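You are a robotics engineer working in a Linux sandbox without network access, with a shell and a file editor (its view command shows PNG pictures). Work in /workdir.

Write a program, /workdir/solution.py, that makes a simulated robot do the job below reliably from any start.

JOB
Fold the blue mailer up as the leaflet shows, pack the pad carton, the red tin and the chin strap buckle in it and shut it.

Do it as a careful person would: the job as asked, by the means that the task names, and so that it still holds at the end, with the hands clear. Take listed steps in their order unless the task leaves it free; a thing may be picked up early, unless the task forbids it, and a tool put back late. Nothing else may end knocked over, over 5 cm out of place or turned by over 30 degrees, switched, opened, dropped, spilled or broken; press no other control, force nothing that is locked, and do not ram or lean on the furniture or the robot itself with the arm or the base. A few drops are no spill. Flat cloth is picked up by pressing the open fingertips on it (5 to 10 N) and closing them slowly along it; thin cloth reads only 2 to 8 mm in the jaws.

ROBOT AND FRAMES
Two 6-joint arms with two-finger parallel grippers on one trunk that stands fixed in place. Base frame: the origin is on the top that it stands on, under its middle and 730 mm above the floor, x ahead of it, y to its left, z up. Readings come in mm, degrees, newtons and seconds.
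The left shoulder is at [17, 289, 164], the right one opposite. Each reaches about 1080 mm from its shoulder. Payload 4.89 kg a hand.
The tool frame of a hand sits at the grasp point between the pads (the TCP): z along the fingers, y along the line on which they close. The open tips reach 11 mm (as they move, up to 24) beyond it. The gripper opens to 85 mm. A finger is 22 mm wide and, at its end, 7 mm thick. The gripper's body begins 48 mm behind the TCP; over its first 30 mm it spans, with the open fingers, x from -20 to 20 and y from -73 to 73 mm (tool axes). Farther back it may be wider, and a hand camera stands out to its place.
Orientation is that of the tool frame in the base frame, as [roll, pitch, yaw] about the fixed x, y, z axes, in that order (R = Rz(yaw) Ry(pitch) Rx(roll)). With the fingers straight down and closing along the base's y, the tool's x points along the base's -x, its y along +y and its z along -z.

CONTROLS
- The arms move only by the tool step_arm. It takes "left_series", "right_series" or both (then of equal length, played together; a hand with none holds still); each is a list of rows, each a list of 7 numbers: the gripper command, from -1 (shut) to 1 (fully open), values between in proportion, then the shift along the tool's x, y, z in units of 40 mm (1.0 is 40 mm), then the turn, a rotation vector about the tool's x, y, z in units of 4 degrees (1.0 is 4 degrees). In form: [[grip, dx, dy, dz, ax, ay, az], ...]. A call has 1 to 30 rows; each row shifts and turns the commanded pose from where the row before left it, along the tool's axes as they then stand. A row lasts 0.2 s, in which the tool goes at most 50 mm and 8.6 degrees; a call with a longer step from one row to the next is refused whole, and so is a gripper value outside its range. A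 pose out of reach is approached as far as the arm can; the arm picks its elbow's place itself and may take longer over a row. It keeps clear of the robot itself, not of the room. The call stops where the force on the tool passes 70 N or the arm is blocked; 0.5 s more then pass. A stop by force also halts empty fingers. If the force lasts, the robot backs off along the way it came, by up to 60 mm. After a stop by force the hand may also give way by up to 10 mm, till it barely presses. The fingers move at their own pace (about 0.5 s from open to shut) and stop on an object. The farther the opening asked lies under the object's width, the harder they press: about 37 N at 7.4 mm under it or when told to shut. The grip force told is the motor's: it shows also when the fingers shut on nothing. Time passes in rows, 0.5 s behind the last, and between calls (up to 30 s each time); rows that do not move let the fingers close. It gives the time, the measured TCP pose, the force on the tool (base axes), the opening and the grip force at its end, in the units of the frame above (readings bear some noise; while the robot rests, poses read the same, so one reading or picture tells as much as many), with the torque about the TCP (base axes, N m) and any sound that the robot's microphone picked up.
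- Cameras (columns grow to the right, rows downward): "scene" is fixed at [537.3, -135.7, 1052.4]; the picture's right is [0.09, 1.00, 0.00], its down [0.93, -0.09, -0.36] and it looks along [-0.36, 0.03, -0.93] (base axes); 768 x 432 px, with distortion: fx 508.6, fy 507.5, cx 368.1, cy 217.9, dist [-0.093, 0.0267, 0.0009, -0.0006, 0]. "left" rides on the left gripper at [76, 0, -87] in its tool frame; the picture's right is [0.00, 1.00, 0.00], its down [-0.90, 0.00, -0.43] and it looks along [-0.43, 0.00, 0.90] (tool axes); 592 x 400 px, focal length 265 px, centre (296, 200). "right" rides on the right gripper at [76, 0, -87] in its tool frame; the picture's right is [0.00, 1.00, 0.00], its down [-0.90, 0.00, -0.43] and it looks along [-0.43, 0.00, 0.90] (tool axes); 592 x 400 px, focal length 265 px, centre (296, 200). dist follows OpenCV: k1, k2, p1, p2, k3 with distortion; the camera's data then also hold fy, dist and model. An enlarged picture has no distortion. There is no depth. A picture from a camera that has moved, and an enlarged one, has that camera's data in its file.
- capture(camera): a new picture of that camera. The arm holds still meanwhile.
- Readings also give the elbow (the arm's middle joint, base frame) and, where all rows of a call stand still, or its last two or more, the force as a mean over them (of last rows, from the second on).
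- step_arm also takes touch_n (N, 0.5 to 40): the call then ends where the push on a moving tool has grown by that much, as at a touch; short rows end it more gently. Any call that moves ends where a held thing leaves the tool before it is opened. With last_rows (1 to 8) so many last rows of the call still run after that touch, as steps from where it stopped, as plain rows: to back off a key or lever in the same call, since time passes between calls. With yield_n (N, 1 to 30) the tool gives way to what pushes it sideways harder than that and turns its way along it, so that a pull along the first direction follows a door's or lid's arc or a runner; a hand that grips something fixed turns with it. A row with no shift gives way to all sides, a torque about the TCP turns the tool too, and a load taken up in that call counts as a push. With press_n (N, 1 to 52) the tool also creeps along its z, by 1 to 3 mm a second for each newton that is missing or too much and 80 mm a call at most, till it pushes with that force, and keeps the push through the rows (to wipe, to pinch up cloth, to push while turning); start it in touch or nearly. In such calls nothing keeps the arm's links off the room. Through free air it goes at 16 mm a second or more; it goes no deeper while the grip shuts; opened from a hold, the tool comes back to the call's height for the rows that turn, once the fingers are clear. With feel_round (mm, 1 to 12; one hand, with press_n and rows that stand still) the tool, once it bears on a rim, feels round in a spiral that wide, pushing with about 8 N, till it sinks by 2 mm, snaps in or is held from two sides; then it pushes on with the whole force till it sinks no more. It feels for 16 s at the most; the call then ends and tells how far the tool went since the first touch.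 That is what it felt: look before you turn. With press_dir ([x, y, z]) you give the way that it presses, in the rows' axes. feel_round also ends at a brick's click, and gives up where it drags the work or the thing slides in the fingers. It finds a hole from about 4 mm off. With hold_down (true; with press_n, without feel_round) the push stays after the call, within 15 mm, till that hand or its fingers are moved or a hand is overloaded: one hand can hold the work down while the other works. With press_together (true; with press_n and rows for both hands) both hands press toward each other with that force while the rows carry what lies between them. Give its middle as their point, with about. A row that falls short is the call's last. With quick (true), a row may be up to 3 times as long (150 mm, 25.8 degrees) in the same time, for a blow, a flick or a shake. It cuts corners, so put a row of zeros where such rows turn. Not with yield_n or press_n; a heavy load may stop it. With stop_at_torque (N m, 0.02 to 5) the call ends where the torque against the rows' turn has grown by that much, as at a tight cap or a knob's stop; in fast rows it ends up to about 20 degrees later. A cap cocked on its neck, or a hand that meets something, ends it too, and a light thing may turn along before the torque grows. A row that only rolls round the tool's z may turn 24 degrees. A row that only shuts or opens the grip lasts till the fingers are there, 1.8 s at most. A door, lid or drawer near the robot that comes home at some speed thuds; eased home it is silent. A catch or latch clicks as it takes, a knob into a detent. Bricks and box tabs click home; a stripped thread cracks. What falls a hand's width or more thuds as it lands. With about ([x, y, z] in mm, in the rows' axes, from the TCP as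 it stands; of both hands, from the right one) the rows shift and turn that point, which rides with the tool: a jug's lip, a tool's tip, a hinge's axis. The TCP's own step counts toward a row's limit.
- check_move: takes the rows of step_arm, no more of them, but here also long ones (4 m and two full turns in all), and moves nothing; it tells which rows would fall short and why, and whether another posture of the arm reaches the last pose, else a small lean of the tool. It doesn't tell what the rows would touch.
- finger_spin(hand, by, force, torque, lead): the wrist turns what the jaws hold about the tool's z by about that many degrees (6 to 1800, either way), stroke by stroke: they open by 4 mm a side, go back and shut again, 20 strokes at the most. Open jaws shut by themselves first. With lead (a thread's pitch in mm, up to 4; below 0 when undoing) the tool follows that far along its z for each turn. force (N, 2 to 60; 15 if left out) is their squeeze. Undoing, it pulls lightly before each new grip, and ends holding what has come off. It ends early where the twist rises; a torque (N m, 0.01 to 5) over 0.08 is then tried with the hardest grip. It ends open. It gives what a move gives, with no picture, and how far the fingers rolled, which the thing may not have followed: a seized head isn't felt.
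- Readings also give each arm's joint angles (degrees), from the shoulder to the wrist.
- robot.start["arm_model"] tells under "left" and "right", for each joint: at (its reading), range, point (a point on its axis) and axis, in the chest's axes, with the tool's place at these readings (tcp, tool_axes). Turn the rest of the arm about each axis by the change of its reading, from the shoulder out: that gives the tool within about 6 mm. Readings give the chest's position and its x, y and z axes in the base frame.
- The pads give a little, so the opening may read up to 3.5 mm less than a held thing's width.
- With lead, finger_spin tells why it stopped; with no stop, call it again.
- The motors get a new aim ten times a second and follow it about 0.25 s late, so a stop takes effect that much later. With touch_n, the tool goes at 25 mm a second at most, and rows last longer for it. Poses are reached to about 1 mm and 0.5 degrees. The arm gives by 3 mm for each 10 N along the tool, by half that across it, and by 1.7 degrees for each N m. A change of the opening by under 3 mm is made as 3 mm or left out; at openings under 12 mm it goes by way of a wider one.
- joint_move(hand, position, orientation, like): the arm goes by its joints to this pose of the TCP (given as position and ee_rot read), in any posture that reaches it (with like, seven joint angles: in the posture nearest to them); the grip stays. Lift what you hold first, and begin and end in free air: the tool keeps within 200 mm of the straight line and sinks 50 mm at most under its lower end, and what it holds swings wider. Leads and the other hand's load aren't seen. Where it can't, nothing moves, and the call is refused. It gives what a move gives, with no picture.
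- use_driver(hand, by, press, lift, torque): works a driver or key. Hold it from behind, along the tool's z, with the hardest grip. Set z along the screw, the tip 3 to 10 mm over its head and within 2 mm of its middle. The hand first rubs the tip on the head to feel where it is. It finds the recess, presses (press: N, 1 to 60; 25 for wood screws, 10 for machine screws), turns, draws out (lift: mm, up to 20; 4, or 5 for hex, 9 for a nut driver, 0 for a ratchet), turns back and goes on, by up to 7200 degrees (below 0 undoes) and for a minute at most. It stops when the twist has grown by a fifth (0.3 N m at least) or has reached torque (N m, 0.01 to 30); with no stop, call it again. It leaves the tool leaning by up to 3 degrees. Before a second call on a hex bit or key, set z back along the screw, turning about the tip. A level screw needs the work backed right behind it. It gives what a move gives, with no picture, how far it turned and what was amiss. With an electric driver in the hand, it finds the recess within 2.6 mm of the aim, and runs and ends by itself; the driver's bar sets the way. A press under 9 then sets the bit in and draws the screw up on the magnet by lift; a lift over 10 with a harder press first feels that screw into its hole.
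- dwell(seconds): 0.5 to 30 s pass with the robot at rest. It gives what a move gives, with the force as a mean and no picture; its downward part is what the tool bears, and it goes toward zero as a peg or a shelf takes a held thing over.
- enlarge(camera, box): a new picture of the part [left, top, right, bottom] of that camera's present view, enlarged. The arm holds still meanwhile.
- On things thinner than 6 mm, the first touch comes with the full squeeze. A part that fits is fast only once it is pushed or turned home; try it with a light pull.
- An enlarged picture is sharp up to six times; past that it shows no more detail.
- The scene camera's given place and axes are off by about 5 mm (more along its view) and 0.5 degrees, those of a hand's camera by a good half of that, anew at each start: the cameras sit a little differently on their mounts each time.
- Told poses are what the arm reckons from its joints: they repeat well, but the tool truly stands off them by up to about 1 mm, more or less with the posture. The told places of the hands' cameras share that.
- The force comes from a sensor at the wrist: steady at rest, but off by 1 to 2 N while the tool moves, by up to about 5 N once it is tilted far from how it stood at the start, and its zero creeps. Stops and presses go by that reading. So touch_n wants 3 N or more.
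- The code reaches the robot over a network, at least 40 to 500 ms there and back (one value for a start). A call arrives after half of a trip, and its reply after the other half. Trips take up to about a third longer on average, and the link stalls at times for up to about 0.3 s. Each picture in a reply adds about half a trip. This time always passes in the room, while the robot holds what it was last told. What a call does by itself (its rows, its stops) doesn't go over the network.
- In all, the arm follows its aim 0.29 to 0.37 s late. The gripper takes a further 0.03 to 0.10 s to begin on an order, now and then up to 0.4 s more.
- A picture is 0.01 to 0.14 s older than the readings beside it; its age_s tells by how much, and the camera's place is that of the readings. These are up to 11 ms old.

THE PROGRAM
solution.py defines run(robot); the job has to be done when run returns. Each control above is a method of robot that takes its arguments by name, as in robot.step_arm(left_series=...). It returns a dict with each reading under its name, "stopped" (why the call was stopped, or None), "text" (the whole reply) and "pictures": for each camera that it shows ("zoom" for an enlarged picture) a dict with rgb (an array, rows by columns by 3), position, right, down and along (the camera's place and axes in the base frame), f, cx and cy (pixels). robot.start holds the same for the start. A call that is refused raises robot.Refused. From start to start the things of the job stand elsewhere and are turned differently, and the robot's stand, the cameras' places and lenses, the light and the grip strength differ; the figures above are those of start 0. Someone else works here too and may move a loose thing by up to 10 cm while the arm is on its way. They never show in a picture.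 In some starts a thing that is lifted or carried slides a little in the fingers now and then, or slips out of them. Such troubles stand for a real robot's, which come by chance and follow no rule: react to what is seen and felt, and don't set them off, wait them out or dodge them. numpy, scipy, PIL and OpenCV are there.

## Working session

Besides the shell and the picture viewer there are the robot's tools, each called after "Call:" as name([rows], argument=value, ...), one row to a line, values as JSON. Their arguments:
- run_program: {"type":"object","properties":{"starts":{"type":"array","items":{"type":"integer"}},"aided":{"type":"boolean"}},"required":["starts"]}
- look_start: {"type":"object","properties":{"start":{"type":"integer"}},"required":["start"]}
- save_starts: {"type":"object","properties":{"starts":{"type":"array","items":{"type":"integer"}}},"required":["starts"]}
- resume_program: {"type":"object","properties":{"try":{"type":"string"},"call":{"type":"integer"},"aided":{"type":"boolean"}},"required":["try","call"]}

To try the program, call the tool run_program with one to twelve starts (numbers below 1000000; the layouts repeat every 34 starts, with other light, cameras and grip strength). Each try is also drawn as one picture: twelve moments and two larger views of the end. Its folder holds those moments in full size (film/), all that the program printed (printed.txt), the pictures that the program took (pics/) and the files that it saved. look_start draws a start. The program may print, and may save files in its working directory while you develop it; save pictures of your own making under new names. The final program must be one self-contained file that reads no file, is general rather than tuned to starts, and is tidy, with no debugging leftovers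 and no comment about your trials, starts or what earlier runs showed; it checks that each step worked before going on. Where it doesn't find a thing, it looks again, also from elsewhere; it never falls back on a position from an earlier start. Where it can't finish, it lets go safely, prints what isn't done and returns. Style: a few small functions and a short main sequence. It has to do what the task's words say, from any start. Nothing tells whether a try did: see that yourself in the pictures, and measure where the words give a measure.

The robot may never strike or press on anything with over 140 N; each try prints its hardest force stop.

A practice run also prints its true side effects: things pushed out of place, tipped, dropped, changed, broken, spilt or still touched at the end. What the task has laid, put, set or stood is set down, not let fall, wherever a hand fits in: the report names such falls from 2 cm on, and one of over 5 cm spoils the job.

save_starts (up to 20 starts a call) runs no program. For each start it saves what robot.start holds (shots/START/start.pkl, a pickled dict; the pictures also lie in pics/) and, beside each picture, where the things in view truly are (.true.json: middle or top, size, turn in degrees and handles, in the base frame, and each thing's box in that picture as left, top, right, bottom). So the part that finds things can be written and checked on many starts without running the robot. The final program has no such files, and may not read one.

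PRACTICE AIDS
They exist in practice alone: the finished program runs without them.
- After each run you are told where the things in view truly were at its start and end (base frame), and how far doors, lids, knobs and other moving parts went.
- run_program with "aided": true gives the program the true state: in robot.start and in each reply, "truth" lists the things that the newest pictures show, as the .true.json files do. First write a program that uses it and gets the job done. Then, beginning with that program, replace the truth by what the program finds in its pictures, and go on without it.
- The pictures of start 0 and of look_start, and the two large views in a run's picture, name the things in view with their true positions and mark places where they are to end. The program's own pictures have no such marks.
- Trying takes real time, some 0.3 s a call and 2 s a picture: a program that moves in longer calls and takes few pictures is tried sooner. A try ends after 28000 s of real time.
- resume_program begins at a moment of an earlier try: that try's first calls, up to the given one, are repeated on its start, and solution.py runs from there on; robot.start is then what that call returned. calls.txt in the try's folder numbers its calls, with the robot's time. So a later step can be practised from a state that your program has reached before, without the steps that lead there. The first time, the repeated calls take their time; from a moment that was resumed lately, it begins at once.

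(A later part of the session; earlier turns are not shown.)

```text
truly, at the start (base frame, mm): blue mailer middle [265.0, -80.0, 2.0], turned 99.0 degrees; pad carton middle [193.0, -385.0, 9.0], turned -26.0 degrees; blue mailer inside top [261.0, -81.0, 3.0], turned 99.0 degrees; red tin middle [280.0, 229.0, 9.0], turned -5.0 degrees; chin strap buckle middle [89.0, 91.0, 8.0], turned -135.0 degrees; vice screw bar middle [430.0, 378.0, 216.0], turned to -0.0 degrees (shut 0.0, open 200.0); blue mailer right front ear middle [332.0, 48.0, 2.0], turned to -0.0 degrees (shut 90.0, open 0.0); vice jaw middle [430.0, 452.0, 240.0], slid to -0.0 (shut 0.0, open 80.0); blue mailer front wall middle [352.0, -66.0, 2.0], turned to 0.0 degrees (shut 90.0, open 0.0); blue mailer right outer wall middle [245.0, 44.0, 2.0], turned to -0.0 degrees (shut 90.0, open 0.0); blue mailer right wall top middle [240.0, 78.0, 2.0], turned to 0.0 degrees (shut 90.0, open 0.0); blue mailer right inner wall middle [234.0, 112.0, 2.0], turned to 0.0 degrees (shut 90.0, open 0.0); blue mailer left front ear middle [369.0, -179.0, 2.0], turned to -0.0 degrees (shut 90.0, open 0.0)
truly, at the end (base frame, mm): blue mailer middle [265.0, -81.0, 2.0], turned 99.0 degrees; pad carton middle [193.0, -385.0, 9.0], turned -26.0 degrees; blue mailer inside top [261.0, -81.0, 3.0], turned 99.0 degrees; red tin middle [247.0, 261.0, 9.0], turned -6.0 degrees; chin strap buckle middle [26.0, 160.0, 8.0], turned 133.0 degrees; blue mailer front wall middle [352.0, -67.0, 2.0], turned to 0.0 degrees (shut 90.0, open 0.0); blue mailer left outer wall middle [285.0, -204.0, 2.0], turned to 0.0 degrees (shut 90.0, open 0.0); blue mailer back wall middle [178.0, -95.0, 2.0], turned to 0.0 degrees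 (shut 90.0, open 0.0); blue mailer left front ear middle [369.0, -180.0, 2.0], turned to 0.0 degrees (shut 90.0, open 0.0); blue mailer left wall top middle [291.0, -239.0, 2.0], turned to -0.0 degrees (shut 90.0, open 0.0); blue mailer left back ear middle [198.0, -208.0, 2.0], turned to 0.0 degrees (shut 90.0, open 0.0); blue mailer right outer wall middle [245.0, 43.0, 2.0], turned to 0.1 degrees (shut 90.0, open 0.0); blue mailer right front ear middle [332.0, 47.0, 2.0], turned to 0.0 degrees (shut 90.0, open 0.0); blue mailer left inner wall middle [296.0, -272.0, 2.0], turned to -0.0 degrees (shut 90.0, open 0.0); blue mailer right back ear middle [161.0, 19.0, 2.0], turned to 0.1 degrees (shut 90.0, open 0.0); blue mailer right wall top middle [239.0, 77.0, 2.0], turned to -0.0 degrees (shut 90.0, open 0.0)
truly, parts that move: vice screw bar turns from 0 (shut) to 200 (open) degrees: -0 at the start, -0 to -0 on the way, -0 at the end; blue mailer right front ear turns from 90 (shut) to 0 (open) degrees: -0 at the start, -0 to -0 on the way, 0 at the end; vice jaw slides from 0 (shut) to 80 (open) mm: -0 at the start, -0 to -0 on the way, -0 at the end; blue mailer front wall turns from 90 (shut) to 0 (open) degrees: 0 at the start, 0 to 0 on the way, 0 at the end; blue mailer right outer wall turns from 90 (shut) to 0 (open) degrees: -0 at the start, -0 to 0.1 on the way, 0.1 at the end; blue mailer right wall top turns from 90 (shut) to 0 (open) degrees: 0 at the start, 0 to 0 on the way, -0 at the end; blue mailer right inner wall turns from 90 (shut) to 0 (open) degrees: 0 at the start, 0 to 0 on the way, -0 at the end; blue mailer left front ear turns from 90 (shut) to 0 (open) degrees: -0 at the start, -0 to -0 on the way, 0 at the end
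Interrupted: the front wall has slipped off the finger
Drawing the right hand back: a pose is out of reach
Drawing the right hand back: a pose is out of reach
Drawing the right hand back: a pose is out of reach
Interrupted: a pose is out of reach
Drawing the right hand back: a pose is out of reach
Drawing the right hand back: a pose is out of reach
Drawing the right hand back: a pose is out of reach
Drawing the right hand back: a pose is out of reach
Drawing the right hand back: a pose is out of reach
Drawing the right hand back: a pose is out of reach
Stopped: a pose is out of reach. Not done: raising the front wall, raising the back wall, turning ears in, turning ears in, rolling the right wall in, rolling the left wall in, packing the pad carton, packing the red tin, packing the chin strap buckle, folding a wing, folding the tuck, folding a wing, shutting the lid, pressing the lid home

start 425: the program ran to its end; ended at 1164 s after 462 calls; force stops 0; side effects: none; picture: runs/079_start425/film.png
truly, at the start (base frame, mm): blue mailer middle [258.0, -18.0, 2.0], turned 94.0 degrees; pad carton middle [251.0, -311.0, 9.0], turned 13.0 degrees; blue mailer inside top [254.0, -19.0, 3.0], turned 94.0 degrees; chin strap buckle middle [177.0, 287.0, 8.0], turned 32.0 degrees; blue mailer left front ear middle [353.0, -127.0, 2.0], turned to -0.0 degrees (shut 90.0, open 0.0); blue mailer front wall middle [346.0, -12.0, 2.0], turned to 0.0 degrees (shut 90.0, open 0.0); blue mailer left outer wall middle [267.0, -143.0, 2.0], turned to -0.0 degrees (shut 90.0, open 0.0); blue mailer left wall top middle [269.0, -178.0, 2.0], turned to 0.0 degrees (shut 90.0, open 0.0); blue mailer left inner wall middle [272.0, -212.0, 2.0], turned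 to 0.0 degrees (shut 90.0, open 0.0); blue mailer right inner wall middle [245.0, 175.0, 2.0], turned to 0.0 degrees (shut 90.0, open 0.0); blue mailer right wall top middle [247.0, 141.0, 2.0], turned to 0.0 degrees (shut 90.0, open 0.0)
truly, at the end (base frame, mm): blue mailer middle [309.0, -52.0, 2.0], turned -76.0 degrees; pad carton middle [315.0, -106.0, 12.0], turned -167.0 degrees; blue mailer inside top [313.0, -51.0, 3.0], turned -76.0 degrees; red tin middle [320.0, 8.0, 12.0], turned -70.0 degrees; chin strap buckle middle [300.0, -43.0, 11.0], turned -167.0 degrees; blue mailer right wall top middle [330.0, -139.0, 65.0], turned to 87.5 degrees (shut 90.0, open 0.0); blue mailer right outer wall middle [331.0, -142.0, 33.0], turned to 89.6 degrees (shut 90.0, open 0.0); blue mailer right lid wing middle [329.0, -131.0, 39.0], turned to 90.9 degrees (shut 90.0, open 0.0); blue mailer right inner wall middle [329.0, -135.0, 34.0], turned to 91.9 degrees (shut 90.0, open 0.0); blue mailer right front ear middle [300.0, -147.0, 32.0], turned to 89.5 degrees (shut 90.0, open 0.0); blue mailer lid middle [309.0, -51.0, 62.0], turned to 91.5 degrees (shut 90.0, open 0.0); blue mailer back wall middle [363.0, -38.0, 33.0], turned to 90.9 degrees (shut 90.0, open 0.0); blue mailer left wall top middle [287.0, 36.0, 65.0], turned to 90.3 degrees (shut 90.0, open 0.0); blue mailer tuck flap middle [256.0, -65.0, 32.0], turned to 88.1 degrees (shut 90.0, open 0.0); blue mailer front wall middle [254.0, -65.0, 33.0], turned to 89.4 degrees (shut 90.0, open 0.0); blue mailer left outer wall middle [286.0, 39.0, 33.0], turned to 89.6 degrees (shut 90.0, open 0.0)
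truly, parts that move: blue mailer left front ear turns from 90 (shut) to 0 (open) degrees: -0 at the start, -26.2 to 145.6 on the way, 89.5 at the end; blue mailer front wall turns from 90 (shut) to 0 (open) degrees: 0 at the start, 0 to 145.9 on the way, 89.4 at the end; blue mailer left outer wall turns from 90 (shut) to 0 (open) degrees: -0 at the start, -0.1 to 90.4 on the way, 89.6 at the end; blue mailer left wall top turns from 90 (shut) to 0 (open) degrees: 0 at the start, -0.7 to 99.5 on the way, 90.3 at the end; blue mailer left inner wall turns from 90 (shut) to 0 (open) degrees: 0 at the start, 0 to 107.3 on the way, 89.1 at the end; blue mailer right inner wall turns from 90 (shut) to 0 (open) degrees: 0 at the start, 0 to 111 on the way, 91.9 at the end; blue mailer right wall top turns from 90 (shut) to 0 (open) degrees: 0 at the start, 0 to 98.9 on the way, 87.5 at the end; blue mailer right outer wall turns from 90 (shut) to 0 (open) degrees: -0 at the start, -0 to 90.4 on the way, 89.6 at the end
The mailer is folded, packed and shut.

start 426: the program ran to its end; ended at 994 s after 410 calls; force stops 0; side effects: none; picture: runs/079_start426/film.png
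truly, at the start (base frame, mm): blue mailer middle [242.0, -80.0, 2.0], turned 99.0 degrees; pad carton middle [261.0, -421.0, 9.0], turned -144.0 degrees; blue mailer inside top [238.0, -81.0, 3.0], turned 99.0 degrees; red tin middle [81.0, 88.0, 9.0], turned 111.0 degrees; chin strap buckle middle [117.0, 250.0, 8.0], turned 59.0 degrees; blue mailer left front ear middle [346.0, -180.0, 2.0], turned to -0.0 degrees (shut 90.0, open 0.0); blue mailer left inner wall middle [274.0, -272.0, 2.0], turned to 0.0 degrees (shut 90.0, open 0.0); blue mailer left wall top middle [268.0, -238.0, 2.0], turned to 0.0 degrees (shut 90.0, open 0.0); blue mailer left outer wall middle [262.0, -204.0, 2.0], turned to -0.0 degrees (shut 90.0, open 0.0); blue mailer right front ear middle [309.0, 47.0, 2.0], turned to -0.0 degrees (shut 90.0, open 0.0); blue mailer front wall middle [328.0, -66.0, 2.0], turned to 0.0 degrees (shut 90.0, open 0.0); vice screw bar middle [380.0, 428.0, 216.0], turned to -0.0 degrees (shut 0.0, open 200.0); blue mailer left back ear middle [175.0, -208.0, 2.0], turned to 0.0 degrees (shut 90.0, open 0.0)
truly, at the end (base frame, mm): blue mailer middle [263.0, -49.0, 2.0], turned -76.0 degrees; pad carton middle [281.0, -94.0, 12.0], turned 22.0 degrees; blue mailer inside top [266.0, -49.0, 3.0], turned -76.0 degrees; red tin middle [267.0, 11.0, 12.0], turned -51.0 degrees; chin strap buckle middle [250.0, -39.0, 11.0], turned -164.0 degrees; vice jaw middle [380.0, 503.0, 240.0], slid to -0.0 (shut 0.0, open 80.0); blue mailer right wall top middle [284.0, -137.0, 65.0], turned to 87.1 degrees (shut 90.0, open 0.0); blue mailer right outer wall middle [285.0, -140.0, 33.0], turned to 89.6 degrees (shut 90.0, open 0.0); blue mailer right lid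 wing middle [284.0, -129.0, 39.0], turned to 90.2 degrees (shut 90.0, open 0.0); blue mailer right inner wall middle [284.0, -133.0, 34.0], turned to 92.2 degrees (shut 90.0, open 0.0); blue mailer right front ear middle [254.0, -145.0, 32.0], turned to 89.5 degrees (shut 90.0, open 0.0); blue mailer lid middle [263.0, -49.0, 62.0], turned to 91.5 degrees (shut 90.0, open 0.0); blue mailer back wall middle [317.0, -36.0, 33.0], turned to 90.9 degrees (shut 90.0, open 0.0); blue mailer left wall top middle [241.0, 38.0, 65.0], turned to 87.8 degrees (shut 90.0, open 0.0); blue mailer tuck flap middle [210.0, -63.0, 32.0], turned to 88.1 degrees (shut 90.0, open 0.0); blue mailer front wall middle [207.0, -63.0, 33.0], turned to 89.4 degrees (shut 90.0, open 0.0)
truly, parts that move: blue mailer left front ear turns from 90 (shut) to 0 (open) degrees: -0 at the start, -24.8 to 144.5 on the way, 89.5 at the end; blue mailer left inner wall turns from 90 (shut) to 0 (open) degrees: 0 at the start, 0 to 107.5 on the way, 91.5 at the end; blue mailer left wall top turns from 90 (shut) to 0 (open) degrees: 0 at the start, -0.7 to 99.5 on the way, 87.8 at the end; blue mailer left outer wall turns from 90 (shut) to 0 (open) degrees: -0 at the start, -0 to 90.4 on the way, 89.6 at the end; blue mailer right front ear turns from 90 (shut) to 0 (open) degrees: -0 at the start, -24.8 to 143.2 on the way, 89.5 at the end; blue mailer front wall turns from 90 (shut) to 0 (open) degrees: 0 at the start, 0 to 145.4 on the way, 89.4 at the end; vice screw bar turns from 0 (shut) to 200 (open) degrees: -0 at the start, -0 to -0 on the way, -0 at the end; blue mailer left back ear turns from 90 (shut) to 0 (open) degrees: 0 at the start, -47.1 to 144.5 on the way, 89.5 at the end
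The mailer is folded, packed and shut.

start 427: the program ran to its end; ended at 1116 s after 451 calls; force stops 0; side effects: none; picture: runs/079_start427/film.png
truly, at the start (base frame, mm): blue mailer middle [235.0, 5.0, 2.0], turned 86.0 degrees; pad carton middle [194.0, -347.0, 9.0], turned 107.0 degrees; red tin middle [348.0, 203.0, 9.0], turned 27.0 degrees; chin strap buckle middle [209.0, 327.0, 8.0], turned -52.0 degrees; blue mailer right front ear middle [328.0, 114.0, 2.0], turned to -0.0 degrees (shut 90.0, open 0.0); blue mailer right inner wall middle [247.0, 198.0, 2.0], turned to 0.0 degrees (shut 90.0, open 0.0); blue mailer left front ear middle [314.0, -116.0, 2.0], turned to -0.0 degrees (shut 90.0, open 0.0); blue mailer front wall middle [322.0, -1.0, 2.0], turned to 0.0 degrees (shut 90.0, open 0.0)
truly, at the end (base frame, mm): blue mailer middle [308.0, -50.0, 2.0], turned -76.0 degrees; pad carton middle [322.0, -100.0, 12.0], turned -160.0 degrees; blue mailer inside top [312.0, -49.0, 3.0], turned -76.0 degrees; red tin middle [317.0, 10.0, 12.0], turned 22.0 degrees; chin strap buckle middle [296.0, -42.0, 11.0], turned 16.0 degrees; blue mailer right wall top middle [330.0, -137.0, 65.0], turned to 85.2 degrees (shut 90.0, open 0.0); blue mailer right outer wall middle [331.0, -140.0, 33.0], turned to 89.6 degrees (shut 90.0, open 0.0); blue mailer right lid wing middle [329.0, -129.0, 39.0], turned to 91.1 degrees (shut 90.0, open 0.0); blue mailer right inner wall middle [329.0, -134.0, 34.0], turned to 94.2 degrees (shut 90.0, open 0.0); blue mailer right front ear middle [299.0, -145.0, 32.0], turned to 89.5 degrees (shut 90.0, open 0.0); blue mailer lid middle [309.0, -50.0, 62.0], turned to 91.5 degrees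 (shut 90.0, open 0.0); blue mailer left wall top middle [286.0, 38.0, 65.0], turned to 88.2 degrees (shut 90.0, open 0.0); blue mailer back wall middle [362.0, -36.0, 33.0], turned to 90.9 degrees (shut 90.0, open 0.0); blue mailer left outer wall middle [285.0, 41.0, 33.0], turned to 89.6 degrees (shut 90.0, open 0.0); blue mailer tuck flap middle [256.0, -63.0, 32.0], turned to 88.1 degrees (shut 90.0, open 0.0); blue mailer front wall middle [253.0, -64.0, 33.0], turned to 89.3 degrees (shut 90.0, open 0.0)
truly, parts that move: blue mailer right front ear turns from 90 (shut) to 0 (open) degrees: -0 at the start, -27.9 to 142.7 on the way, 89.5 at the end; blue mailer right inner wall turns from 90 (shut) to 0 (open) degrees: 0 at the start, 0 to 109.4 on the way, 94.2 at the end; blue mailer left front ear turns from 90 (shut) to 0 (open) degrees: -0 at the start, -27.9 to 145.4 on the way, 89.5 at the end; blue mailer front wall turns from 90 (shut) to 0 (open) degrees: 0 at the start, 0 to 146.6 on the way, 89.3 at the end; blue mailer back wall turns from 90 (shut) to 0 (open) degrees: -0 at the start, -0 to 151.2 on the way, 90.9 at the end; blue mailer lid turns from 90 (shut) to 0 (open) degrees: -0 at the start, -2.3 to 91.5 on the way, 91.5 at the end; blue mailer left outer wall turns from 90 (shut) to 0 (open) degrees: -0 at the start, -0 to 90.4 on the way, 89.6 at the end; blue mailer left back ear turns from 90 (shut) to 0 (open) degrees: 0 at the start, -40.9 to 146.2 on the way, 89.5 at the end
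The mailer is folded, packed and shut.

start 428: the program ran to its end; ended at 1035 s after 406 calls; force stops 0; side effects: none; picture: runs/079_start428/film.png
truly, at the start (base frame, mm): blue mailer middle [248.0, -29.0, 2.0], turned 102.0 degrees; pad carton middle [223.0, -367.0, 9.0], turned 79.0 degrees; blue mailer inside top [244.0, -30.0, 3.0], turned 102.0 degrees; red tin middle [248.0, 305.0, 9.0], turned 160.0 degrees; chin strap buckle middle [303.0, 212.0, 8.0], turned -124.0 degrees; blue mailer left front ear middle [357.0, -123.0, 2.0], turned to -0.0 degrees (shut 90.0, open 0.0); blue mailer left inner wall middle [289.0, -219.0, 2.0], turned to 0.0 degrees (shut 90.0, open 0.0); blue mailer left wall top middle [282.0, -186.0, 2.0], turned to 0.0 degrees (shut 90.0, open 0.0); blue mailer left outer wall middle [274.0, -151.0, 2.0], turned to -0.0 degrees (shut 90.0, open 0.0); blue mailer front wall middle [334.0, -11.0, 2.0], turned to 0.0 degrees (shut 90.0, open 0.0); blue mailer left back ear middle [188.0, -160.0, 2.0], turned to 0.0 degrees (shut 90.0, open 0.0); blue mailer right front ear middle [308.0, 101.0, 2.0], turned to -0.0 degrees (shut 90.0, open 0.0)
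truly, at the end (base frame, mm): blue mailer middle [263.0, -48.0, 2.0], turned -76.0 degrees; pad carton middle [278.0, -97.0, 12.0], turned -159.0 degrees; blue mailer inside top [267.0, -47.0, 3.0], turned -76.0 degrees; red tin middle [270.0, 12.0, 12.0], turned 76.0 degrees; chin strap buckle middle [253.0, -39.0, 11.0], turned -164.0 degrees; blue mailer right wall top middle [285.0, -136.0, 65.0], turned to 87.8 degrees (shut 90.0, open 0.0); blue mailer right outer wall middle [286.0, -139.0, 33.0], turned to 89.6 degrees (shut 90.0, open 0.0); blue mailer right lid wing middle [284.0, -127.0, 39.0], turned to 90.6 degrees (shut 90.0, open 0.0); blue mailer right inner wall middle [284.0, -132.0, 34.0], turned to 91.6 degrees (shut 90.0, open 0.0); blue mailer right front ear middle [254.0, -143.0, 32.0], turned to 89.5 degrees (shut 90.0, open 0.0); blue mailer lid middle [263.0, -48.0, 62.0], turned to 91.5 degrees (shut 90.0, open 0.0); blue mailer back wall middle [317.0, -35.0, 33.0], turned to 90.9 degrees (shut 90.0, open 0.0); blue mailer left wall top middle [241.0, 39.0, 65.0], turned to 88.1 degrees (shut 90.0, open 0.0); blue mailer left outer wall middle [240.0, 42.0, 33.0], turned to 89.6 degrees (shut 90.0, open 0.0); blue mailer tuck flap middle [211.0, -61.0, 32.0], turned to 88.1 degrees (shut 90.0, open 0.0); blue mailer left lid wing middle [244.0, 31.0, 39.0], turned to 91.6 degrees (shut 90.0, open 0.0)
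truly, parts that move: blue mailer left front ear turns from 90 (shut) to 0 (open) degrees: -0 at the start, -26.1 to 145.6 on the way, 89.5 at the end; blue mailer left inner wall turns from 90 (shut) to 0 (open) degrees: 0 at the start, 0 to 106.8 on the way, 91.2 at the end; blue mailer left wall top turns from 90 (shut) to 0 (open) degrees: 0 at the start, -0.8 to 99.5 on the way, 88.1 at the end; blue mailer left outer wall turns from 90 (shut) to 0 (open) degrees: -0 at the start, -0 to 90.4 on the way, 89.6 at the end; blue mailer front wall turns from 90 (shut) to 0 (open) degrees: 0 at the start, 0 to 145.9 on the way, 89.3 at the end; blue mailer left back ear turns from 90 (shut) to 0 (open) degrees: 0 at the start, -42.9 to 145.8 on the way, 89.5 at the end; blue mailer right front ear turns from 90 (shut) to 0 (open) degrees: -0 at the start, -26.1 to 143.1 on the way, 89.5 at the end; blue mailer right wall top turns from 90 (shut) to 0 (open) degrees: 0 at the start, 0 to 98.9 on the way, 87.8 at the end
The mailer is folded, packed and shut.

start 429: the program ran to its end; ended at 1054 s after 427 calls; force stops 0; side effects: none; picture: runs/079_start429/film.png
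truly, at the start (base frame, mm): blue mailer middle [229.0, -31.0, 2.0], turned 70.0 degrees; pad carton middle [251.0, -427.0, 9.0], turned -90.0 degrees; blue mailer inside top [225.0, -30.0, 3.0], turned 70.0 degrees; red tin middle [205.0, 224.0, 9.0], turned -86.0 degrees; chin strap buckle middle [92.0, 267.0, 8.0], turned -121.0 degrees; vice screw bar middle [380.0, 528.0, 216.0], turned to -0.0 degrees (shut 0.0, open 200.0); blue mailer left front ear middle [270.0, -169.0, 2.0], turned to -0.0 degrees (shut 90.0, open 0.0); blue mailer front wall middle [311.0, -62.0, 2.0], turned to 0.0 degrees (shut 90.0, open 0.0); blue mailer right inner wall middle [296.0, 151.0, 2.0], turned to 0.0 degrees (shut 90.0, open 0.0); vice jaw middle [380.0, 602.0, 240.0], slid to -0.0 (shut 0.0, open 80.0); blue mailer right front ear middle [350.0, 46.0, 2.0], turned to -0.0 degrees (shut 90.0, open 0.0); blue mailer right wall top middle [285.0, 119.0, 2.0], turned to 0.0 degrees (shut 90.0, open 0.0); blue mailer right outer wall middle [272.0, 86.0, 2.0], turned to -0.0 degrees (shut 90.0, open 0.0); blue mailer left outer wall middle [185.0, -148.0, 2.0], turned to -0.0 degrees (shut 90.0, open 0.0)
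truly, at the end (base frame, mm): blue mailer middle [259.0, -53.0, 2.0], turned -77.0 degrees; pad carton middle [269.0, -106.0, 12.0], turned -165.0 degrees; blue mailer inside top [263.0, -52.0, 3.0], turned -77.0 degrees; red tin middle [273.0, 6.0, 12.0], turned 113.0 degrees; chin strap buckle middle [249.0, -45.0, 11.0], turned 12.0 degrees; vice jaw middle [380.0, 602.0, 240.0], slid to -0.0 (shut 0.0, open 80.0); blue mailer right wall top middle [280.0, -141.0, 65.0], turned to 88.0 degrees (shut 90.0, open 0.0); blue mailer right outer wall middle [280.0, -144.0, 33.0], turned to 89.6 degrees (shut 90.0, open 0.0); blue mailer right lid wing middle [279.0, -132.0, 39.0], turned to 90.7 degrees (shut 90.0, open 0.0); blue mailer right inner wall middle [279.0, -137.0, 34.0], turned to 91.4 degrees (shut 90.0, open 0.0); blue mailer right front ear middle [249.0, -148.0, 32.0], turned to 89.5 degrees (shut 90.0, open 0.0); blue mailer lid middle [260.0, -53.0, 62.0], turned to 91.5 degrees (shut 90.0, open 0.0); blue mailer back wall middle [314.0, -40.0, 33.0], turned to 90.9 degrees (shut 90.0, open 0.0); blue mailer left wall top middle [239.0, 35.0, 65.0], turned to 89.6 degrees (shut 90.0, open 0.0); blue mailer tuck flap middle [207.0, -65.0, 32.0], turned to 88.1 degrees (shut 90.0, open 0.0); blue mailer front wall middle [204.0, -66.0, 33.0], turned to 89.4 degrees (shut 90.0, open 0.0)
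truly, parts that move: vice screw bar turns from 0 (shut) to 200 (open) degrees: -0 at the start, -0 to -0 on the way, -0 at the end; blue mailer left front ear turns from 90 (shut) to 0 (open) degrees: -0 at the start, -27 to 144.4 on the way, 89.5 at the end; blue mailer front wall turns from 90 (shut) to 0 (open) degrees: 0 at the start, 0 to 146.2 on the way, 89.4 at the end; blue mailer right inner wall turns from 90 (shut) to 0 (open) degrees: 0 at the start, 0 to 109.8 on the way, 91.4 at the end; vice jaw slides from 0 (shut) to 80 (open) mm: -0 at the start, -0 to -0 on the way, -0 at the end; blue mailer right front ear turns from 90 (shut) to 0 (open) degrees: -0 at the start, -27 to 144.4 on the way, 89.5 at the end; blue mailer right wall top turns from 90 (shut) to 0 (open) degrees: 0 at the start, 0 to 98.6 on the way, 88 at the end; blue mailer right outer wall turns from 90 (shut) to 0 (open) degrees: -0 at the start, -0 to 90.4 on the way, 89.6 at the end
The mailer is folded, packed and shut.

start 430: the program ran to its end; ended at 1002 s after 437 calls; force stops 0; side effects: none; picture: runs/079_start430/film.png
truly, at the start (base frame, mm): blue mailer middle [198.0, -20.0, 2.0], turned 117.0 degrees; pad carton middle [247.0, -378.0, 9.0], turned -39.0 degrees; blue mailer inside top [194.0, -22.0, 3.0], turned 117.0 degrees; red tin middle [230.0, 256.0, 9.0], turned 10.0 degrees; blue mailer left inner wall middle [287.0, -193.0, 2.0], turned to 0.0 degrees (shut 90.0, open 0.0); blue mailer left front ear middle [328.0, -82.0, 2.0], turned to -0.0 degrees (shut 90.0, open 0.0); blue mailer left wall top middle [272.0, -162.0, 2.0], turned to 0.0 degrees (shut 90.0, open 0.0); blue mailer left outer wall middle [255.0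, -131.0, 2.0], turned to -0.0 degrees (shut 90.0, open 0.0); blue mailer front wall middle [276.0, 20.0, 2.0], turned to 0.0 degrees (shut 90.0, open 0.0); blue mailer left back ear middle [174.0, -162.0, 2.0], turned to 0.0 degrees (shut 90.0, open 0.0)
truly, at the end (base frame, mm): blue mailer middle [257.0, -49.0, 2.0], turned -76.0 degrees; pad carton middle [268.0, -100.0, 12.0], turned 18.0 degrees; blue mailer inside top [261.0, -48.0, 3.0], turned -76.0 degrees; red tin middle [266.0, 9.0, 12.0], turned 179.0 degrees; chin strap buckle middle [246.0, -40.0, 11.0], turned 13.0 degrees; blue mailer right wall top middle [279.0, -137.0, 65.0], turned to 86.2 degrees (shut 90.0, open 0.0); blue mailer right outer wall middle [280.0, -140.0, 33.0], turned to 89.6 degrees (shut 90.0, open 0.0); blue mailer right lid wing middle [278.0, -128.0, 39.0], turned to 90.3 degrees (shut 90.0, open 0.0); blue mailer right inner wall middle [278.0, -133.0, 34.0], turned to 93.2 degrees (shut 90.0, open 0.0); blue mailer right front ear middle [248.0, -144.0, 32.0], turned to 89.5 degrees (shut 90.0, open 0.0); blue mailer lid middle [258.0, -49.0, 62.0], turned to 91.5 degrees (shut 90.0, open 0.0); blue mailer back wall middle [312.0, -36.0, 33.0], turned to 90.9 degrees (shut 90.0, open 0.0); blue mailer left wall top middle [236.0, 38.0, 65.0], turned to 86.3 degrees (shut 90.0, open 0.0); blue mailer left outer wall middle [235.0, 42.0, 33.0], turned to 89.6 degrees (shut 90.0, open 0.0); blue mailer tuck flap middle [205.0, -62.0, 32.0], turned to 88.1 degrees (shut 90.0, open 0.0); blue mailer front wall middle [202.0, -63.0, 33.0], turned to 89.3 degrees (shut 90.0, open 0.0)
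truly, parts that move: blue mailer left inner wall turns from 90 (shut) to 0 (open) degrees: 0 at the start, 0 to 106.8 on the way, 93 at the end; blue mailer left front ear turns from 90 (shut) to 0 (open) degrees: -0 at the start, -23 to 144.2 on the way, 89.5 at the end; blue mailer left wall top turns from 90 (shut) to 0 (open) degrees: 0 at the start, -0.8 to 99.3 on the way, 86.3 at the end; blue mailer left outer wall turns from 90 (shut) to 0 (open) degrees: -0 at the start, -0 to 90.4 on the way, 89.6 at the end; blue mailer front wall turns from 90 (shut) to 0 (open) degrees: 0 at the start, 0 to 144.8 on the way, 89.3 at the end; blue mailer left back ear turns from 90 (shut) to 0 (open) degrees: 0 at the start, -45.5 to 144.8 on the way, 89.5 at the end; blue mailer right front ear turns from 90 (shut) to 0 (open) degrees: -0 at the start, -23 to 144.1 on the way, 89.5 at the end; blue mailer right outer wall turns from 90 (shut) to 0 (open) degrees: -0 at the start, -0 to 90.4 on the way, 89.6 at the end
The mailer is folded, packed and shut.

start 431: the program ran to its end; ended at 1104 s after 414 calls; force stops 0; side effects: none; picture: runs/079_start431/film.png
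truly, at the start (base frame, mm): blue mailer middle [224.0, -164.0, 2.0], turned 70.0 degrees; pad carton middle [318.0, -388.0, 9.0], turned -154.0 degrees; blue mailer inside top [220.0, -163.0, 3.0], turned 70.0 degrees; red tin middle [186.0, 114.0, 9.0], turned -8.0 degrees; chin strap buckle middle [305.0, 251.0, 8.0], turned 45.0 degrees; blue mailer right front ear middle [344.0, -85.0, 2.0], turned to -0.0 degrees (shut 90.0, open 0.0); blue mailer right inner wall middle [289.0, 19.0, 2.0], turned to 0.0 degrees (shut 90.0, open 0.0); blue mailer right wall top middle [278.0, -13.0, 2.0], turned to 0.0 degrees (shut 90.0, open 0.0); blue mailer right outer wall middle [266.0, -46.0, 2.0], turned to -0.0 degrees (shut 90.0, open 0.0)
truly, at the end (base frame, mm): blue mailer middle [309.0, -50.0, 2.0], turned -76.0 degrees; pad carton middle [320.0, -102.0, 12.0], turned 17.0 degrees; blue mailer inside top [313.0, -49.0, 3.0], turned -76.0 degrees; red tin middle [317.0, 8.0, 12.0], turned -176.0 degrees; chin strap buckle middle [298.0, -41.0, 11.0], turned -165.0 degrees; blue mailer right wall top middle [331.0, -138.0, 65.0], turned to 89.6 degrees (shut 90.0, open 0.0); blue mailer right outer wall middle [332.0, -141.0, 33.0], turned to 89.6 degrees (shut 90.0, open 0.0); blue mailer right lid wing middle [330.0, -129.0, 39.0], turned to 91.4 degrees (shut 90.0, open 0.0); blue mailer right inner wall middle [330.0, -134.0, 34.0], turned to 89.8 degrees (shut 90.0, open 0.0); blue mailer right front ear middle [300.0, -145.0, 32.0], turned to 89.5 degrees (shut 90.0, open 0.0); blue mailer lid middle [309.0, -50.0, 62.0], turned to 91.5 degrees (shut 90.0, open 0.0); blue mailer left wall top middle [287.0, 37.0, 65.0], turned to 88.6 degrees (shut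 90.0, open 0.0); blue mailer back wall middle [363.0, -37.0, 33.0], turned to 90.9 degrees (shut 90.0, open 0.0); blue mailer tuck flap middle [257.0, -63.0, 32.0], turned to 88.1 degrees (shut 90.0, open 0.0); blue mailer front wall middle [254.0, -64.0, 33.0], turned to 89.4 degrees (shut 90.0, open 0.0); blue mailer left outer wall middle [286.0, 40.0, 33.0], turned to 89.6 degrees (shut 90.0, open 0.0)
truly, parts that move: blue mailer right front ear turns from 90 (shut) to 0 (open) degrees: -0 at the start, -27.6 to 144.6 on the way, 89.5 at the end; blue mailer right inner wall turns from 90 (shut) to 0 (open) degrees: 0 at the start, 0 to 107 on the way, 89.8 at the end; blue mailer right wall top turns from 90 (shut) to 0 (open) degrees: 0 at the start, 0 to 98.8 on the way, 89.6 at the end; blue mailer right outer wall turns from 90 (shut) to 0 (open) degrees: -0 at the start, -0 to 90.4 on the way, 89.6 at the end; blue mailer front wall turns from 90 (shut) to 0 (open) degrees: 0 at the start, 0 to 146.4 on the way, 89.4 at the end; blue mailer left front ear turns from 90 (shut) to 0 (open) degrees: -0 at the start, -27.6 to 144.9 on the way, 89.5 at the end; blue mailer right back ear turns from 90 (shut) to 0 (open) degrees: 0 at the start, -44.7 to 145.8 on the way, 89.5 at the end; blue mailer right lid wing turns from 90 (shut) to 0 (open) degrees: 0 at the start, -0.7 to 156.4 on the way, 91.4 at the end
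The mailer is folded, packed and shut.

start 433: the program ran to its end; ended at 1041 s after 412 calls; force stops 0; side effects: none; picture: runs/079_start433/film.png
truly, at the start (base frame, mm): blue mailer middle [261.0, -16.0, 2.0], turned 117.0 degrees; pad carton middle [325.0, -311.0, 9.0], turned 66.0 degrees; blue mailer inside top [258.0, -18.0, 3.0], turned 117.0 degrees; red tin middle [45.0, 180.0, 9.0], turned -107.0 degrees; chin strap buckle middle [304.0, 210.0, 8.0], turned -150.0 degrees; vice screw bar middle [430.0, 478.0, 216.0], turned to -0.0 degrees (shut 0.0, open 200.0); vice jaw middle [430.0, 552.0, 240.0], slid to -0.0 (shut 0.0, open 80.0); blue mailer front wall middle [339.0, 23.0, 2.0], turned to 0.0 degrees (shut 90.0, open 0.0); blue mailer right front ear middle [286.0, 125.0, 2.0], turned to -0.0 degrees (shut 90.0, open 0.0); blue mailer left inner wall middle [349.0, -189.0, 2.0], turned to 0.0 degrees (shut 90.0, open 0.0); blue mailer left front ear middle [391.0, -79.0, 2.0], turned to -0.0 degrees (shut 90.0, open 0.0); blue mailer left wall top middle [334.0, -159.0, 2.0], turned to 0.0 degrees (shut 90.0, open 0.0); blue mailer left outer wall middle [318.0, -128.0, 2.0], turned to -0.0 degrees (shut 90.0, open 0.0)
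truly, at the end (base frame, mm): blue mailer middle [308.0, -50.0, 2.0], turned -76.0 degrees; pad carton middle [323.0, -97.0, 12.0], turned -160.0 degrees; blue mailer inside top [312.0, -49.0, 3.0], turned -76.0 degrees; red tin middle [314.0, 10.0, 12.0], turned 164.0 degrees; chin strap buckle middle [296.0, -40.0, 11.0], turned 16.0 degrees; vice screw bar middle [430.0, 478.0, 216.0], turned to -0.0 degrees (shut 0.0, open 200.0); vice jaw middle [430.0, 552.0, 240.0], slid to -0.0 (shut 0.0, open 80.0); blue mailer right wall top middle [330.0, -137.0, 65.0], turned to 86.7 degrees (shut 90.0, open 0.0); blue mailer right outer wall middle [331.0, -141.0, 33.0], turned to 89.6 degrees (shut 90.0, open 0.0); blue mailer right lid wing middle [329.0, -129.0, 39.0], turned to 90.6 degrees (shut 90.0, open 0.0); blue mailer right inner wall middle [329.0, -134.0, 34.0], turned to 92.7 degrees (shut 90.0, open 0.0); blue mailer right front ear middle [299.0, -145.0, 32.0], turned to 89.5 degrees (shut 90.0, open 0.0); blue mailer lid middle [309.0, -50.0, 62.0], turned to 91.5 degrees (shut 90.0, open 0.0); blue mailer left wall top middle [286.0, 38.0, 65.0], turned to 87.3 degrees (shut 90.0, open 0.0); blue mailer back wall middle [362.0, -36.0, 33.0], turned to 90.9 degrees (shut 90.0, open 0.0); blue mailer tuck flap middle [256.0, -63.0, 32.0], turned to 88.1 degrees (shut 90.0, open 0.0)
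truly, parts that move: vice screw bar turns from 0 (shut) to 200 (open) degrees: -0 at the start, -0 to -0 on the way, -0 at the end; vice jaw slides from 0 (shut) to 80 (open) mm: -0 at the start, -0 to -0 on the way, -0 at the end; blue mailer front wall turns from 90 (shut) to 0 (open) degrees: 0 at the start, 0 to 144.9 on the way, 89.4 at the end; blue mailer right front ear turns from 90 (shut) to 0 (open) degrees: -0 at the start, -23.2 to 143.4 on the way, 89.5 at the end; blue mailer left inner wall turns from 90 (shut) to 0 (open) degrees: 0 at the start, 0 to 111.6 on the way, 92 at the end; blue mailer left front ear turns from 90 (shut) to 0 (open) degrees: -0 at the start, -23.2 to 144.1 on the way, 89.5 at the end; blue mailer left wall top turns from 90 (shut) to 0 (open) degrees: 0 at the start, -0.7 to 99.4 on the way, 87.3 at the end; blue mailer left outer wall turns from 90 (shut) to 0 (open) degrees: -0 at the start, -0 to 90.4 on the way, 89.6 at the end
The mailer is folded, packed and shut.
```

```bash
cd /workdir; ls runs | tail -20; ls runs/079_start424 runs/079_start424/pics | head -60; cat runs/079_start424/printed.txt; cut -c1-220 runs/079_start424/calls.txt | tail -60
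```

```text
073_start419
073_start420
074_start416
074_start419
075_start416
076_start416
077_start416
078_start416
079_start421
079_start422
079_start423
079_start424
079_start425
079_start426
079_start427
079_start428
079_start429
079_start430
079_start431
079_start433
runs/079_start424:
calls.txt
film
film.png
pics
printed.txt
solution.py

runs/079_start424/pics:
000_left.json
000_left.png
000_right.json
000_right.png
000_scene.json
000_scene.png
004_left.json
004_left.png
006_left.json
006_left.png
009_left.json
009_left.png
011_left.json
011_left.png
014_right.json
014_right.png
016_right.json
016_right.png
019_right.json
019_right.png
021_right.json
021_right.png
030_left.json
030_left.png
041_left.json
041_left.png
050_left.json
050_left.png
062_left.json
062_left.png
072_right.json
072_right.png
Interrupted: the front wall has slipped off the finger
Drawing the right hand back: a pose is out of reach
Drawing the right hand back: a pose is out of reach
Drawing the right hand back: a pose is out of reach
Interrupted: a pose is out of reach
Drawing the right hand back: a pose is out of reach
Drawing the right hand back: a pose is out of reach
Drawing the right hand back: a pose is out of reach
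Drawing the right hand back: a pose is out of reach
Drawing the right hand back: a pose is out of reach
Drawing the right hand back: a pose is out of reach
Stopped: a pose is out of reach. Not done: raising the front wall, raising the back wall, turning ears in, turning ears in, rolling the right wall in, rolling the left wall in, packing the pad carton, packing the red tin, packing the chin strap buckle, folding a wing, folding the tuck, folding a wing, shutting the lid, pressing the lid home
21 53.6 s step_arm
22 54.8 s step_arm
23 55.0 s capture
24 56.3 s step_arm
25 58.4 s step_arm
26 60.2 s step_arm
27 61.7 s step_arm
28 62.5 s step_arm
29 64.8 s step_arm
30 66.2 s step_arm
31 68.0 s step_arm
32 68.1 s capture
33 74.8 s step_arm
34 75.9 s step_arm
35 78.6 s step_arm
36 79.8 s step_arm
37 86.5 s step_arm
38 87.7 s step_arm
39 87.8 s capture
40 89.2 s step_arm
41 91.2 s step_arm
42 93.1 s step_arm
43 97.7 s step_arm
44 98.6 s step_arm
45 100.8 s step_arm
46 102.3 s step_arm
47 104.1 s step_arm
48 104.2 s capture
49 111.0 s step_arm
50 115.6 s step_arm
51 120.1 s step_arm
52 121.3 s step_arm
53 123.0 s step_arm
54 129.0 s step_arm
55 129.1 s capture
56 135.6 s step_arm
57 136.8 s step_arm
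58 139.4 s step_arm
59 140.5 s step_arm
60 142.5 s step_arm
61 144.2 s step_arm
62 145.8 s step_arm
63 147.5 s step_arm
64 149.1 s step_arm
65 150.8 s step_arm
66 153.0 s step_arm
67 154.7 s step_arm
68 156.5 s step_arm
69 158.2 s step_arm
70 159.8 s step_arm
71 160.9 s step_arm
72 163.1 s step_arm
73 165.4 s step_arm
74 166.2 s step_arm
75 167.9 s step_arm
76 169.5 s step_arm
77 170.4 s step_arm
78 171.8 s step_arm
79 173.3 s step_arm
80 174.7 s step_arm
```

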